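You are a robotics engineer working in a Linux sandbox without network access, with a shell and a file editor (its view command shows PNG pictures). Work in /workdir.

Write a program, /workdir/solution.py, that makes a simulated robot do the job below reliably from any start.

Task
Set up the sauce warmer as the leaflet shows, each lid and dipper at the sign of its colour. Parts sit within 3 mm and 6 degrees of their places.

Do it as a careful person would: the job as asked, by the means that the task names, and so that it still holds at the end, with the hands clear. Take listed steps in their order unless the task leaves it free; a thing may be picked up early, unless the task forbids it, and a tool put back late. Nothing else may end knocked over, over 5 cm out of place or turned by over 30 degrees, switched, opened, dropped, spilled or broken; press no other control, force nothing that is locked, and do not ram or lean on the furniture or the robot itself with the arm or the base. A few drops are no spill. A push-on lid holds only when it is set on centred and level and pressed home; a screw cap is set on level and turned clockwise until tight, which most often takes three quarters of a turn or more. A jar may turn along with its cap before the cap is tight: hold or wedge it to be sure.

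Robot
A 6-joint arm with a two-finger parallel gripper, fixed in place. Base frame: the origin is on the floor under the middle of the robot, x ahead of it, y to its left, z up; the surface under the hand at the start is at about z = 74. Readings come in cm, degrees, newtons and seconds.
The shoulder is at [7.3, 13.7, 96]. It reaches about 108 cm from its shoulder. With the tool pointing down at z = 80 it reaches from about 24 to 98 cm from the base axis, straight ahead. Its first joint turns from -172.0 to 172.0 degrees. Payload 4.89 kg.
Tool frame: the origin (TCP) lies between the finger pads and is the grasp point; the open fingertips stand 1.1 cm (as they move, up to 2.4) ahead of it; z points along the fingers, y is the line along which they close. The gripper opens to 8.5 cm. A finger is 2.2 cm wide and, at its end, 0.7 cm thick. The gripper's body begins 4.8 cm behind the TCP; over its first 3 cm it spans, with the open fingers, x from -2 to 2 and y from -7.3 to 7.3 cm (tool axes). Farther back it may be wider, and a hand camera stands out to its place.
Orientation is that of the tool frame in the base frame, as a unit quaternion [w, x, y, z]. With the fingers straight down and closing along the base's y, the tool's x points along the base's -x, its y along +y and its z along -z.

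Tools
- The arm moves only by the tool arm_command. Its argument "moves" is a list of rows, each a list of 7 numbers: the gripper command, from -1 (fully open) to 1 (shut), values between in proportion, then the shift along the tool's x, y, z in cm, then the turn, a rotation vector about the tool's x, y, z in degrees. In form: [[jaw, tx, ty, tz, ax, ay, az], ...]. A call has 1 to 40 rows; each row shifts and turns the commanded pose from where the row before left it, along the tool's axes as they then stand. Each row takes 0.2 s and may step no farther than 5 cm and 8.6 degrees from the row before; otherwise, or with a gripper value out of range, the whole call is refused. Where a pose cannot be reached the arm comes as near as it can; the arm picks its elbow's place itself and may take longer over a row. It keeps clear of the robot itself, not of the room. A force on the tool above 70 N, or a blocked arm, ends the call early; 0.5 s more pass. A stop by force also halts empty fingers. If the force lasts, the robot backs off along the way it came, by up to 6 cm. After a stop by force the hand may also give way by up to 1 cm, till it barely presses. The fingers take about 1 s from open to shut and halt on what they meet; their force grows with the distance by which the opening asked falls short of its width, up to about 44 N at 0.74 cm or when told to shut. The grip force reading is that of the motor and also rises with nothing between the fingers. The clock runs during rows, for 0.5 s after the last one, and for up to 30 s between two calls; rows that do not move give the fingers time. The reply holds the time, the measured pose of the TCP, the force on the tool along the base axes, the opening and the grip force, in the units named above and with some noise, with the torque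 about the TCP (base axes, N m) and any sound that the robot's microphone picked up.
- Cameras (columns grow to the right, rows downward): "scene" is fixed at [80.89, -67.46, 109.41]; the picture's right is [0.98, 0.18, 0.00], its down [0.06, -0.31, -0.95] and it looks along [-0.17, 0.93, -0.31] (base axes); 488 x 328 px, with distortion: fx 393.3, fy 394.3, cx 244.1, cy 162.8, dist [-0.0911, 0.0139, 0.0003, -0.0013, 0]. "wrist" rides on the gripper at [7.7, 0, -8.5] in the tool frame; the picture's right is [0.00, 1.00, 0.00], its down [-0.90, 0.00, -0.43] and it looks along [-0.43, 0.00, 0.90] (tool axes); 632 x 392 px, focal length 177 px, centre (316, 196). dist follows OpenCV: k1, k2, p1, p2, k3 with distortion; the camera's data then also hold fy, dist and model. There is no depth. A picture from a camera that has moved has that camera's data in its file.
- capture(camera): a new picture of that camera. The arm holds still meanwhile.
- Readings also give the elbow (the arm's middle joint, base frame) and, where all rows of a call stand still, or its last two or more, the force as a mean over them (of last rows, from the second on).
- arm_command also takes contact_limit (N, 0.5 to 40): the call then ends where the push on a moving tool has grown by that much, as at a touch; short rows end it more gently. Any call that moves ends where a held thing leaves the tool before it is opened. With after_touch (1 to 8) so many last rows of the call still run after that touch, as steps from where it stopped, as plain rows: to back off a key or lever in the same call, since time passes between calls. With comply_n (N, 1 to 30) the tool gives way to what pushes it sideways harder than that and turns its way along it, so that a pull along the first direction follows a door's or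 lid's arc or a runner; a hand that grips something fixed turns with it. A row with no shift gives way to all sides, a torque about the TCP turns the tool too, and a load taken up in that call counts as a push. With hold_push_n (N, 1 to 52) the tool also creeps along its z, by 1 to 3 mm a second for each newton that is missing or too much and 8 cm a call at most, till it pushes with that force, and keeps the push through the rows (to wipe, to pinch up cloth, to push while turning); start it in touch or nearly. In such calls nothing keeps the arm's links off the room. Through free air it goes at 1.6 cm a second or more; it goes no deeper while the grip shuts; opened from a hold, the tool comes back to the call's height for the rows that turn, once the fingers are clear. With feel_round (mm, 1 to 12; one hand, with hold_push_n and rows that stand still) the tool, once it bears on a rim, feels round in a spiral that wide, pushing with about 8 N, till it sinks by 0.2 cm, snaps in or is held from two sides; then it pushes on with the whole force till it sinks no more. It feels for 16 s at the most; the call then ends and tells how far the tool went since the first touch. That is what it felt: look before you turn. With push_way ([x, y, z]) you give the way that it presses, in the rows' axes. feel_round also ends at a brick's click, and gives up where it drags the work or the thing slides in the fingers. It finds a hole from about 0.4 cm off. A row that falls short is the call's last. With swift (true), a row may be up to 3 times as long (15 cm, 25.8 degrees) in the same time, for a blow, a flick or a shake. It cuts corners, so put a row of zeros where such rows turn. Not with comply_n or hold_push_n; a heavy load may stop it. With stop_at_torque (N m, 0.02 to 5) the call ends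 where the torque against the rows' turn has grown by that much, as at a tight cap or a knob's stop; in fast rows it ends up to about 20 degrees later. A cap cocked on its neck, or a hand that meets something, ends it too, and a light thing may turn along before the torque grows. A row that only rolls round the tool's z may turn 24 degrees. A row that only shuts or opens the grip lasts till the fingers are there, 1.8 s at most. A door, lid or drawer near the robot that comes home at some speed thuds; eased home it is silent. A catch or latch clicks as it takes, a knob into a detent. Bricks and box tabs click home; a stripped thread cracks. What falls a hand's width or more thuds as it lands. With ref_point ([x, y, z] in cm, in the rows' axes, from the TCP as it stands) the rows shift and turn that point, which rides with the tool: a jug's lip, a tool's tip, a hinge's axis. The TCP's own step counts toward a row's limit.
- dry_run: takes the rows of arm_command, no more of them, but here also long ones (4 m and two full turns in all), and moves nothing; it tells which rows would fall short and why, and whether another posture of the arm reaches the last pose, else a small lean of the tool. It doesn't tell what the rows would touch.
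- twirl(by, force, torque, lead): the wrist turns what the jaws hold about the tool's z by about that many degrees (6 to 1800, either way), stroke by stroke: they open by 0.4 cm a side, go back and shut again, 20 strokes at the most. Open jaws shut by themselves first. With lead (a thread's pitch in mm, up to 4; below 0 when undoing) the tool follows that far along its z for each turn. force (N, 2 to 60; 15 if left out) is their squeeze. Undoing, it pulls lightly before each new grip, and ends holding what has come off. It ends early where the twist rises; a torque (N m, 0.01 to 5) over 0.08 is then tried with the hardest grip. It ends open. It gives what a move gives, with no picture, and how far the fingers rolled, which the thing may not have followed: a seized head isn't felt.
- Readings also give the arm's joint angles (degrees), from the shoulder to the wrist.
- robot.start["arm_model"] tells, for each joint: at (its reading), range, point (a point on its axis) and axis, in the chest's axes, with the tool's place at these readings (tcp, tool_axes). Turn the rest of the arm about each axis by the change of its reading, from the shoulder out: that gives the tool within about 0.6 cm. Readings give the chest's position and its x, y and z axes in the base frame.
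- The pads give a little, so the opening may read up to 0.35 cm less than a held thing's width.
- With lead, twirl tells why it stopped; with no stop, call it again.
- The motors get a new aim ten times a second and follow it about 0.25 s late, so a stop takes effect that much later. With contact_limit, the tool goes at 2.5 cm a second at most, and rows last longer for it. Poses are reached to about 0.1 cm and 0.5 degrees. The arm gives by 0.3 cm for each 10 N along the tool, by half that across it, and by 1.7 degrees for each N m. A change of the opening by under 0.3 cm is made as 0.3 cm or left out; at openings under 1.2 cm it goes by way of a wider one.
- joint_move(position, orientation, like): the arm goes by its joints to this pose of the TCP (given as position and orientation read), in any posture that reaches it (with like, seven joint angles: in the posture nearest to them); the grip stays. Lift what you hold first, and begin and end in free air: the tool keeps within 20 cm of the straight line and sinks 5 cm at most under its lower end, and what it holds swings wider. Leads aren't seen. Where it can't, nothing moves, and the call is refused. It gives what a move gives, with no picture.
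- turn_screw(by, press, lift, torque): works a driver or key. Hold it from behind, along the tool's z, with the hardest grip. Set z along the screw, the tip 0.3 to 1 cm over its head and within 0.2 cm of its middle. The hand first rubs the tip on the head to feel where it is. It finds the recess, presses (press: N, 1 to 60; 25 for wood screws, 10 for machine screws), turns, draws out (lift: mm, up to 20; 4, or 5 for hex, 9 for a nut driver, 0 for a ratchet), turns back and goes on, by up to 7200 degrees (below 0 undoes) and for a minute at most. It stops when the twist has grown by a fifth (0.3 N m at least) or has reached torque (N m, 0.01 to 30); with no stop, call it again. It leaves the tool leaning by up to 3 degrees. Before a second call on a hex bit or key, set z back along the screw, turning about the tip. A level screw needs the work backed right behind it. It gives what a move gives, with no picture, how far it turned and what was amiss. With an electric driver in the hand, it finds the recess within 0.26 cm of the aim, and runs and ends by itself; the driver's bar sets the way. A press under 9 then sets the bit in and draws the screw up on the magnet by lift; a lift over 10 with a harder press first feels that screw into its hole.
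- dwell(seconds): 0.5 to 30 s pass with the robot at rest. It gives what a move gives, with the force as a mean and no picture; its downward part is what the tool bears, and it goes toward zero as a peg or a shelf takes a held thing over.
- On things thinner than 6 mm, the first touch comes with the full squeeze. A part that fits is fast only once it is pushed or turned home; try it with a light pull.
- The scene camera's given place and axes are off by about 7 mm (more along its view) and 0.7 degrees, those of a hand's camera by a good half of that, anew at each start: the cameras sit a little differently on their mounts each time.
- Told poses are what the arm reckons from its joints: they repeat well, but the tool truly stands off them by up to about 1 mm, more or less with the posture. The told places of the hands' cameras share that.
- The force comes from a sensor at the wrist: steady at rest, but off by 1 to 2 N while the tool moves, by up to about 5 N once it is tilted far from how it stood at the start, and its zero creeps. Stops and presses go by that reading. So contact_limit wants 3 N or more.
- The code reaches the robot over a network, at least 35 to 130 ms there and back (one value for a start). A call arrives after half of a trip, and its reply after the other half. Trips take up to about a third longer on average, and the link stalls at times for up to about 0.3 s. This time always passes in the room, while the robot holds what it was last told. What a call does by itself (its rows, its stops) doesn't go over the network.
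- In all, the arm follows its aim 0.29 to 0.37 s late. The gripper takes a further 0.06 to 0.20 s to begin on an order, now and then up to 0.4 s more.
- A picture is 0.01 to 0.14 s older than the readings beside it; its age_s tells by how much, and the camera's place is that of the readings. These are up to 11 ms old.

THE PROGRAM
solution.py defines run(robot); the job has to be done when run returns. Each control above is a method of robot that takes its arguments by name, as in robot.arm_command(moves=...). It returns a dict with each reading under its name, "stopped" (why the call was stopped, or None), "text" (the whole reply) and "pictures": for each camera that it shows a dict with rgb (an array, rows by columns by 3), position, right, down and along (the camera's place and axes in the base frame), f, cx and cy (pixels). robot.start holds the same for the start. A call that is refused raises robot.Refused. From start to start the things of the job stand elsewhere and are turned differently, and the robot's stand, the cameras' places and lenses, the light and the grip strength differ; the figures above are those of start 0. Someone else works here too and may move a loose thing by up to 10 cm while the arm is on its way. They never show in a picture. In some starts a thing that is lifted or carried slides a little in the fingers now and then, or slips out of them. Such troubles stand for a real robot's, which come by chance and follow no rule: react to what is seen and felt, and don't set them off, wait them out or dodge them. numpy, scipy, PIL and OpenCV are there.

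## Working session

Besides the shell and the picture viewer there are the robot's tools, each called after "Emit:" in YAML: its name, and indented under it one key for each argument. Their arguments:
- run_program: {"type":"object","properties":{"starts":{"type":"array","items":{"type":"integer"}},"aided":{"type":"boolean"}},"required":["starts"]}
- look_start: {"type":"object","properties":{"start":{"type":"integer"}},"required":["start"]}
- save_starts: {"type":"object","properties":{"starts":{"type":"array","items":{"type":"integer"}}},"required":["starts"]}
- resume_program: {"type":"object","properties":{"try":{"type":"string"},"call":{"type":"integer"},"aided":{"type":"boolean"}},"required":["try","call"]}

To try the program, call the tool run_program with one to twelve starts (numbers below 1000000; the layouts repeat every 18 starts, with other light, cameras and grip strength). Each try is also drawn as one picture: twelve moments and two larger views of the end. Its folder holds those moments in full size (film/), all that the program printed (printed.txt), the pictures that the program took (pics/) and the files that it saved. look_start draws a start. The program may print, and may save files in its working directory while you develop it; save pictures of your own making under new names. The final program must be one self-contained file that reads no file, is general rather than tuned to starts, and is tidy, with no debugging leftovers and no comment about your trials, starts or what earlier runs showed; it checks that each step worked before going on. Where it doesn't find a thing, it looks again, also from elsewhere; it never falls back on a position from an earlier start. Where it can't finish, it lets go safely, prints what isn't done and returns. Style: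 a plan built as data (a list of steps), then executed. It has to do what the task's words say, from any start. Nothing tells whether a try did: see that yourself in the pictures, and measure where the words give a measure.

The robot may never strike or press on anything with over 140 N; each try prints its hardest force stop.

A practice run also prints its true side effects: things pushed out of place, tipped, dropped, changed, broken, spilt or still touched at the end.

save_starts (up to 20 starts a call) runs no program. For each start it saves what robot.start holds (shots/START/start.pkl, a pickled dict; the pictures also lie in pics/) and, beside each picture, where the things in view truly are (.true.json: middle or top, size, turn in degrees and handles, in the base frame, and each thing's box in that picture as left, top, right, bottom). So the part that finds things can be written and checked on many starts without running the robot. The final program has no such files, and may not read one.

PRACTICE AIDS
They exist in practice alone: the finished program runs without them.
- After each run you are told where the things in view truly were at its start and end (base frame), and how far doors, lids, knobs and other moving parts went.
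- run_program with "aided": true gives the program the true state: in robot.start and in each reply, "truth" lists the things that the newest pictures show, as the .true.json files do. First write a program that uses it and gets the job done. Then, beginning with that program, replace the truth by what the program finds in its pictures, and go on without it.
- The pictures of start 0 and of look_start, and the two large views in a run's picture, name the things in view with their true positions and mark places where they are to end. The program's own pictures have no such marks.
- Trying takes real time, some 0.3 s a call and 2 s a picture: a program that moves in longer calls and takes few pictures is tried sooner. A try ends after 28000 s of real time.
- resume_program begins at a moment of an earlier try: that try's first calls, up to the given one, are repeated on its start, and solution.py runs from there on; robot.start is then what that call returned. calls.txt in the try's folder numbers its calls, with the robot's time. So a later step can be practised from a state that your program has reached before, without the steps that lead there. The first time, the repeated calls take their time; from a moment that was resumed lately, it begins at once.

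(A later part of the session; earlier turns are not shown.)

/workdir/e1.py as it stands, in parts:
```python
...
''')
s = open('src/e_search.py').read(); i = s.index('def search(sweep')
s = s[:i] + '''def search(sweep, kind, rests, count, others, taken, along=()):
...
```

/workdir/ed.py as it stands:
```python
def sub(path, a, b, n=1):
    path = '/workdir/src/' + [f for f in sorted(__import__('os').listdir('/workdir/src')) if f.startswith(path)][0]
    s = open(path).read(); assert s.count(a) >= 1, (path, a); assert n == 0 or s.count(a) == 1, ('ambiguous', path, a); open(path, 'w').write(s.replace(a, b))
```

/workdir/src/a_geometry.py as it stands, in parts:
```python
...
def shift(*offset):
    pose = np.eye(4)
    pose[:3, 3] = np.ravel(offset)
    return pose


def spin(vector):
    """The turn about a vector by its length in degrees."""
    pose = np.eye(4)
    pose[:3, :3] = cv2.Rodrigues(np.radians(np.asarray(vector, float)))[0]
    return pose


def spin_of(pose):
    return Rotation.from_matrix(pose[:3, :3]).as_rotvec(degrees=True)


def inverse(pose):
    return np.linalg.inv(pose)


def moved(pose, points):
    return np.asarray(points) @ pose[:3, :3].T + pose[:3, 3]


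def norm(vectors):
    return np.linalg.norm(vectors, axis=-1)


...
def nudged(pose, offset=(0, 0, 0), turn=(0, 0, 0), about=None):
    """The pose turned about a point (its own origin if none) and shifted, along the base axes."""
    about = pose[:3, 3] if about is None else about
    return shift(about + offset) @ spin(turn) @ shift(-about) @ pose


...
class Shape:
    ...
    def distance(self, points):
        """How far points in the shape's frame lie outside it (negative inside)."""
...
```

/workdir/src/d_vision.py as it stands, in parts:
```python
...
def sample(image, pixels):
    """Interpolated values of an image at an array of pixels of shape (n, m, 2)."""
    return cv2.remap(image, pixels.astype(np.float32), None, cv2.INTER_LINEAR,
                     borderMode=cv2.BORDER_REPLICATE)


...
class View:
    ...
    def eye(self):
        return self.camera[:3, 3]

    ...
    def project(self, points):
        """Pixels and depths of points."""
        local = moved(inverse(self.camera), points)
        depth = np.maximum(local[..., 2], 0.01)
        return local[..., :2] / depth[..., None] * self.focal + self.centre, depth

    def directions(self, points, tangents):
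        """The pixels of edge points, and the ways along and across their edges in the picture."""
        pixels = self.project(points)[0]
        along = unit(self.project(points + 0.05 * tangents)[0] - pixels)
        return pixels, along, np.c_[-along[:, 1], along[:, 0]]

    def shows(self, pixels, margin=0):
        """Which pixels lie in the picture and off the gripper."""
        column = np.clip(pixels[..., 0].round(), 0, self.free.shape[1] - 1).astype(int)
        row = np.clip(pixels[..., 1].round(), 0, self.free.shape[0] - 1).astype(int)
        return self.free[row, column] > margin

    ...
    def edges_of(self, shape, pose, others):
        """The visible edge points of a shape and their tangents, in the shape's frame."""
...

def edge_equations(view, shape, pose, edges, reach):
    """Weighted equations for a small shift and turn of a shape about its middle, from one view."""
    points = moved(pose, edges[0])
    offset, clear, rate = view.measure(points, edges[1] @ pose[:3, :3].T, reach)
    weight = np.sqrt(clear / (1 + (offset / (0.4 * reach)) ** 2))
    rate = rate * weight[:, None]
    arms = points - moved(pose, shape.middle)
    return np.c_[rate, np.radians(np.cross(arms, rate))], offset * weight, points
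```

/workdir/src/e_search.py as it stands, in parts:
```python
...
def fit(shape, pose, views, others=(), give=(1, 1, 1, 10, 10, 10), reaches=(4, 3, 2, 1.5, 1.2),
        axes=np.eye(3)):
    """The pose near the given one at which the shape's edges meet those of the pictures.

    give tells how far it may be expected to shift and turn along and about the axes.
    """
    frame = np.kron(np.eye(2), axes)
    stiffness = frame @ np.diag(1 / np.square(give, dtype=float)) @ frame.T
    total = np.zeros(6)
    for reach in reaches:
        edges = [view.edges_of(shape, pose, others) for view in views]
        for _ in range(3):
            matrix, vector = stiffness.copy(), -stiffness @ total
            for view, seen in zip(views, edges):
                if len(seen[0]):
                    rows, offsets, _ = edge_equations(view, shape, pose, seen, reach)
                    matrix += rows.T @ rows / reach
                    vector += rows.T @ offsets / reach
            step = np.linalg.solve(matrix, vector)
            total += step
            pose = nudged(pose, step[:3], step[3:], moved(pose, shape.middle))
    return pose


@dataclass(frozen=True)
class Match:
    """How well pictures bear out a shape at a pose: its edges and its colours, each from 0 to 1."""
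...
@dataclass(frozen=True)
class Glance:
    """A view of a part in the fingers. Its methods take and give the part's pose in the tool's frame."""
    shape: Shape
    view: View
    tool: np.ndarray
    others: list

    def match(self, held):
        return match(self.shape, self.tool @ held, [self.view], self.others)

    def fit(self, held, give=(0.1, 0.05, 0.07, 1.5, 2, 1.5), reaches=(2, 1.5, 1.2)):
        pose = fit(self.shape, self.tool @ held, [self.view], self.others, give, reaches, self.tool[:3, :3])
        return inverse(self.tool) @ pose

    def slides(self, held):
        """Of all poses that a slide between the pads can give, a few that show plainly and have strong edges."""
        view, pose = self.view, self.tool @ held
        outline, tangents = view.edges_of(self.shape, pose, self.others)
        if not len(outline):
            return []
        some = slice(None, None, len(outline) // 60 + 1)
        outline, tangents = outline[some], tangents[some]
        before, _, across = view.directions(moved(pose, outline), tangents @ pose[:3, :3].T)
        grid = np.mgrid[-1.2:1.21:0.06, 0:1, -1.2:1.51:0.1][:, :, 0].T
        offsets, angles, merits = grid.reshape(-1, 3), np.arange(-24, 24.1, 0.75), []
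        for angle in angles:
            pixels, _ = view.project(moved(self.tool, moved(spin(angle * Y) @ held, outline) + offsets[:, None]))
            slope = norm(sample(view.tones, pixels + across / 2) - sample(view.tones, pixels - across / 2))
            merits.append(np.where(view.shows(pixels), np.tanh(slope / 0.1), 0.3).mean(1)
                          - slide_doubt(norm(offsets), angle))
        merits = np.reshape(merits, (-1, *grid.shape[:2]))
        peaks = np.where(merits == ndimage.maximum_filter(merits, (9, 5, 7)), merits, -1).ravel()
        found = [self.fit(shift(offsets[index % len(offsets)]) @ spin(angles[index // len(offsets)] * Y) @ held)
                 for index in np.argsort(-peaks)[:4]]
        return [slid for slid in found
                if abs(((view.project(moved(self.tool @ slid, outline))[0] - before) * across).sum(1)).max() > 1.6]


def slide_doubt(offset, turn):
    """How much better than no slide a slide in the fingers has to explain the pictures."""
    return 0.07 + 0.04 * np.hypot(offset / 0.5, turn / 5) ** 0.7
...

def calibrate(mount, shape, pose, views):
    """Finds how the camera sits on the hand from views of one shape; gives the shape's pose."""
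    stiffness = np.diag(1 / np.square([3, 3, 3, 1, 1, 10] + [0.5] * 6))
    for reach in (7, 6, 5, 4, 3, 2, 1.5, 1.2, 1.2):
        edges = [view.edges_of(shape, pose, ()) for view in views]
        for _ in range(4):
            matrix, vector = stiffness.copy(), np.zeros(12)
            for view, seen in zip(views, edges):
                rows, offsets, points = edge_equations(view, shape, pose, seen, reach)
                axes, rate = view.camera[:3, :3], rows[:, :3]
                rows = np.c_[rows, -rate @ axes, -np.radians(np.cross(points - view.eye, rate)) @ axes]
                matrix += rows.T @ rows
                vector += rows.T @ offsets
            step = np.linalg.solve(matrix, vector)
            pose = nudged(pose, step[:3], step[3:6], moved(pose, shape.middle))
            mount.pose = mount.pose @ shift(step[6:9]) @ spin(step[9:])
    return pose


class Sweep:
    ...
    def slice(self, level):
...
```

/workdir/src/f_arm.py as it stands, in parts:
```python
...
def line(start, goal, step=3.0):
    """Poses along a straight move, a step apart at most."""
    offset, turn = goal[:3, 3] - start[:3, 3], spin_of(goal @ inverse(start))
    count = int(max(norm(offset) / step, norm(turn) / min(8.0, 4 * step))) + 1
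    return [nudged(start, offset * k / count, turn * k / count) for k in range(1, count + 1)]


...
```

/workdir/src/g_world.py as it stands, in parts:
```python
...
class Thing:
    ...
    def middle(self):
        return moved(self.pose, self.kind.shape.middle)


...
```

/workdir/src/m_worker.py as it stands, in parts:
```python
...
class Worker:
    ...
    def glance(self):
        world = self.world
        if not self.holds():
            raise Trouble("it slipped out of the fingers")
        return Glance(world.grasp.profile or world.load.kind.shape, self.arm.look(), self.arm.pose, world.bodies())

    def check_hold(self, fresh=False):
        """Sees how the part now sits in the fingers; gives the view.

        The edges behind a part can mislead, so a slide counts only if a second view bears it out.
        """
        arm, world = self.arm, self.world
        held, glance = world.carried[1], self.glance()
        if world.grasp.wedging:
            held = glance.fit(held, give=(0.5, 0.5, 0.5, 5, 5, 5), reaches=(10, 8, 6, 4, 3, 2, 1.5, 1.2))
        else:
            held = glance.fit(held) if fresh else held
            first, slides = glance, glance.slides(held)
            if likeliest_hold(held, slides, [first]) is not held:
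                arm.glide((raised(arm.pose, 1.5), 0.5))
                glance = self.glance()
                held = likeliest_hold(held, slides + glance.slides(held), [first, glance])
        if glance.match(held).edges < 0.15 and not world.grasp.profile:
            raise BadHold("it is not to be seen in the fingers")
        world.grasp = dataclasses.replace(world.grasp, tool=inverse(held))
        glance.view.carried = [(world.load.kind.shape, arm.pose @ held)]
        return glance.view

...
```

```bash
cd /workdir; python3 - <<'EOF'
from ed import sub
s=open('src/e_search.py').read()
i=s.index('@dataclass(frozen=True)\nclass Glance'); j=s.index('def calibrate(')
s=s[:i]+'''class Glance:
    """A view of a part in the fingers. Its methods take and give the part's pose in the tool's frame.

    One view tells little about distance. But between the pads a part all but only slides straight
    up or down, under its weight or a push, and turns about the closing line.
    """

    def __init__(self, shape, view, tool, others):
        self.shape, self.view, self.tool, self.others = shape, view, tool, others
        self.plumb = spin(np.degrees(np.arctan2(-tool[2, 0], -tool[2, 2])) * Y)[:3, :3]     # its z is down

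    def match(self, held):
        return match(self.shape, self.tool @ held, [self.view], self.others)

    def fit(self, held, give, reaches=(2, 1.5, 1.2)):
        return inverse(self.tool) @ fit(self.shape, self.tool @ held, [self.view], self.others, give, reaches,
                                        self.tool[:3, :3] @ self.plumb, inverse(held)[:3, 3])

    def doubt(self, offsets, turn):
        """How much better than no slide a slide has to explain the pictures."""
        return 0.07 + 0.04 * np.hypot(norm(offsets @ self.plumb / (0.1, 0.3, 0.5)), turn / 5) ** 0.7

    def slides(self, held):
        """A few poses after a slide that is large enough to show plainly, all with strong edges."""
        view, pose = self.view, self.tool @ held
        outline, tangents = view.edges_of(self.shape, pose, self.others)
        if not len(outline):
            return []
        some = slice(None, None, len(outline) // 60 + 1)
        outline, tangents = outline[some], tangents[some]
        before, _, across = view.directions(moved(pose, outline), tangents @ pose[:3, :3].T)
        grid = np.mgrid[-0.18:0.19:0.06, 0:1, -1.2:1.51:0.07][:, :, 0].T @ self.plumb.T
        offsets, angles, merits = grid.reshape(-1, 3), np.arange(-24, 24.1, 0.5), []
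        for angle in angles:
            pixels, _ = view.project(moved(self.tool, moved(spin(angle * Y) @ held, outline) + offsets[:, None]))
            slope = norm(sample(view.tones, pixels + across / 2) - sample(view.tones, pixels - across / 2))
            merits.append(np.where(view.shows(pixels), np.tanh(slope / 0.1), 0.3).mean(1) - self.doubt(offsets, angle))
        merits = np.reshape(merits, (-1, *grid.shape[:2]))
        peaks = np.where(merits == ndimage.maximum_filter(merits, (11, 7, 13)), merits, -1).ravel()
        guesses = [shift(offsets[index % len(offsets)]) @ spin(angles[index // len(offsets)] * Y) @ held
                   for index in np.argsort(-peaks)[:4]]
        return [slid for slid in (self.fit(guess, (0.02, 0.05, 0.07, 1, 1.5, 1)) for guess in guesses)
                if abs(((view.project(moved(self.tool @ slid, outline))[0] - before) * across).sum(1)).max() > 1.8]


def likeliest_hold(held, slides, glances):
    def merit(option):
        matches, slide = [glance.match(option) for glance in glances], option @ inverse(held)
        doubt = 0 if option is held else glances[0].doubt(slide[:3, 3], norm(spin_of(slide)))
        return np.mean([found.edges * (1 + found.colours) / 2 for found in matches]) - doubt
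    return max([held, *slides], key=merit)


'''+s[j:]
open('src/e_search.py','w').write(s)
sub('d_','''def edge_equations(view, shape, pose, edges, reach):
    """Weighted equations for a small shift and turn of a shape about its middle, from one view."""''','''def edge_equations(view, pose, pivot, edges, reach):
    """Weighted equations for a small shift and turn of a shape about a point of its own, from one view."""''')
sub('d_','arms = points - moved(pose, shape.middle)','arms = points - moved(pose, pivot)')
sub('e_','''        axes=np.eye(3)):''','''        axes=np.eye(3), pivot=None):''')
sub('e_','''    give tells how far it may be expected to shift and turn along and about the axes.
    """
''','''    give tells how far it may be expected to shift along the axes and to turn about them, round
    the pivot or else its middle.
    """
    pivot = shape.middle if pivot is None else pivot
''')
sub('e_','rows, offsets, _ = edge_equations(view, shape, pose, seen, reach)','rows, offsets, _ = edge_equations(view, pose, pivot, seen, reach)')
sub('e_','''            pose = nudged(pose, step[:3], step[3:], moved(pose, shape.middle))
    return pose


@dataclass''','''            pose = nudged(pose, step[:3], step[3:], moved(pose, pivot))
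    return pose


@dataclass''')
sub('e_','rows, offsets, points = edge_equations(view, shape, pose, seen, reach)','rows, offsets, points = edge_equations(view, pose, shape.middle, seen, reach)')
sub('m_','held = glance.fit(held) if fresh else held','held = glance.fit(held, (0.1, 0.07, 0.02, 1.5, 1.5, 1.5)) if fresh else held')
sub('m_','if glance.match(held).edges < 0.15 and not world.grasp.profile:','if glance.match(held).edges < 0.15 < glance.match(held).shown * len(glance.shape.points) / 200:')
EOF
grep -n "edges < 0.15" src/m_worker.py
```

```text
78:        if glance.match(held).edges < 0.15 < glance.match(held).shown * len(glance.shape.points) / 200:
```

```bash
cd /workdir; ls; ls src; wc -l src/*; cat build.sh
```

```text
__pycache__
ba.py
build.sh
dev.py
e1.py
e2.py
e3.py
e4.py
ed.py
explib.py
fitshape.py
fs2.py
fs3.py
fs4.py
head.py
lg.sh
maxtrouble.txt
mm.py
mont.py
mont2.py
ortho.py
pic.py
pics
plot.py
runs
shots
show.py
solution.py
src
src_bak_025
src_bak_030
src_bak_031
src_bak_033
st.py
start0
sv
t1.py
t10.py
t11.py
t12.py
t13.py
t14.py
t15.py
t16.py
t17.py
t18.py
t19.py
t2.py
t20.py
t21.py
t22.py
t23.py
t24.py
t25.py
t26.py
t27.py
t3.py
t30.py
t31.py
t32.py
t33.py
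t34.py
t35.py
t36.py
t37.py
t38.py
t39.py
t4.py
t5.py
t6.py
t7.py
t8.py
t9.py
up.py
v
a_geometry.py
b_parts.py
c_gripper.py
d_vision.py
e_search.py
f_arm.py
g_world.py
h_scout.py
m_worker.py
p_plan.py
r_run.py
t_survey.py
x_debug.py
y_exp.py
   236 src/a_geometry.py
   281 src/b_parts.py
    53 src/c_gripper.py
   152 src/d_vision.py
   280 src/e_search.py
   136 src/f_arm.py
   304 src/g_world.py
   195 src/h_scout.py
   282 src/m_worker.py
    31 src/p_plan.py
    11 src/r_run.py
    28 src/t_survey.py
   120 src/x_debug.py
    15 src/y_exp.py
  2124 total
#!/bin/bash
# build.sh [extra files]: concatenates src/[a-s]_*.py and the extras into solution.py
cd /workdir; cat src/[a-s]_*.py "$@" > solution.py; python3 -m py_compile solution.py && wc -l solution.py
```

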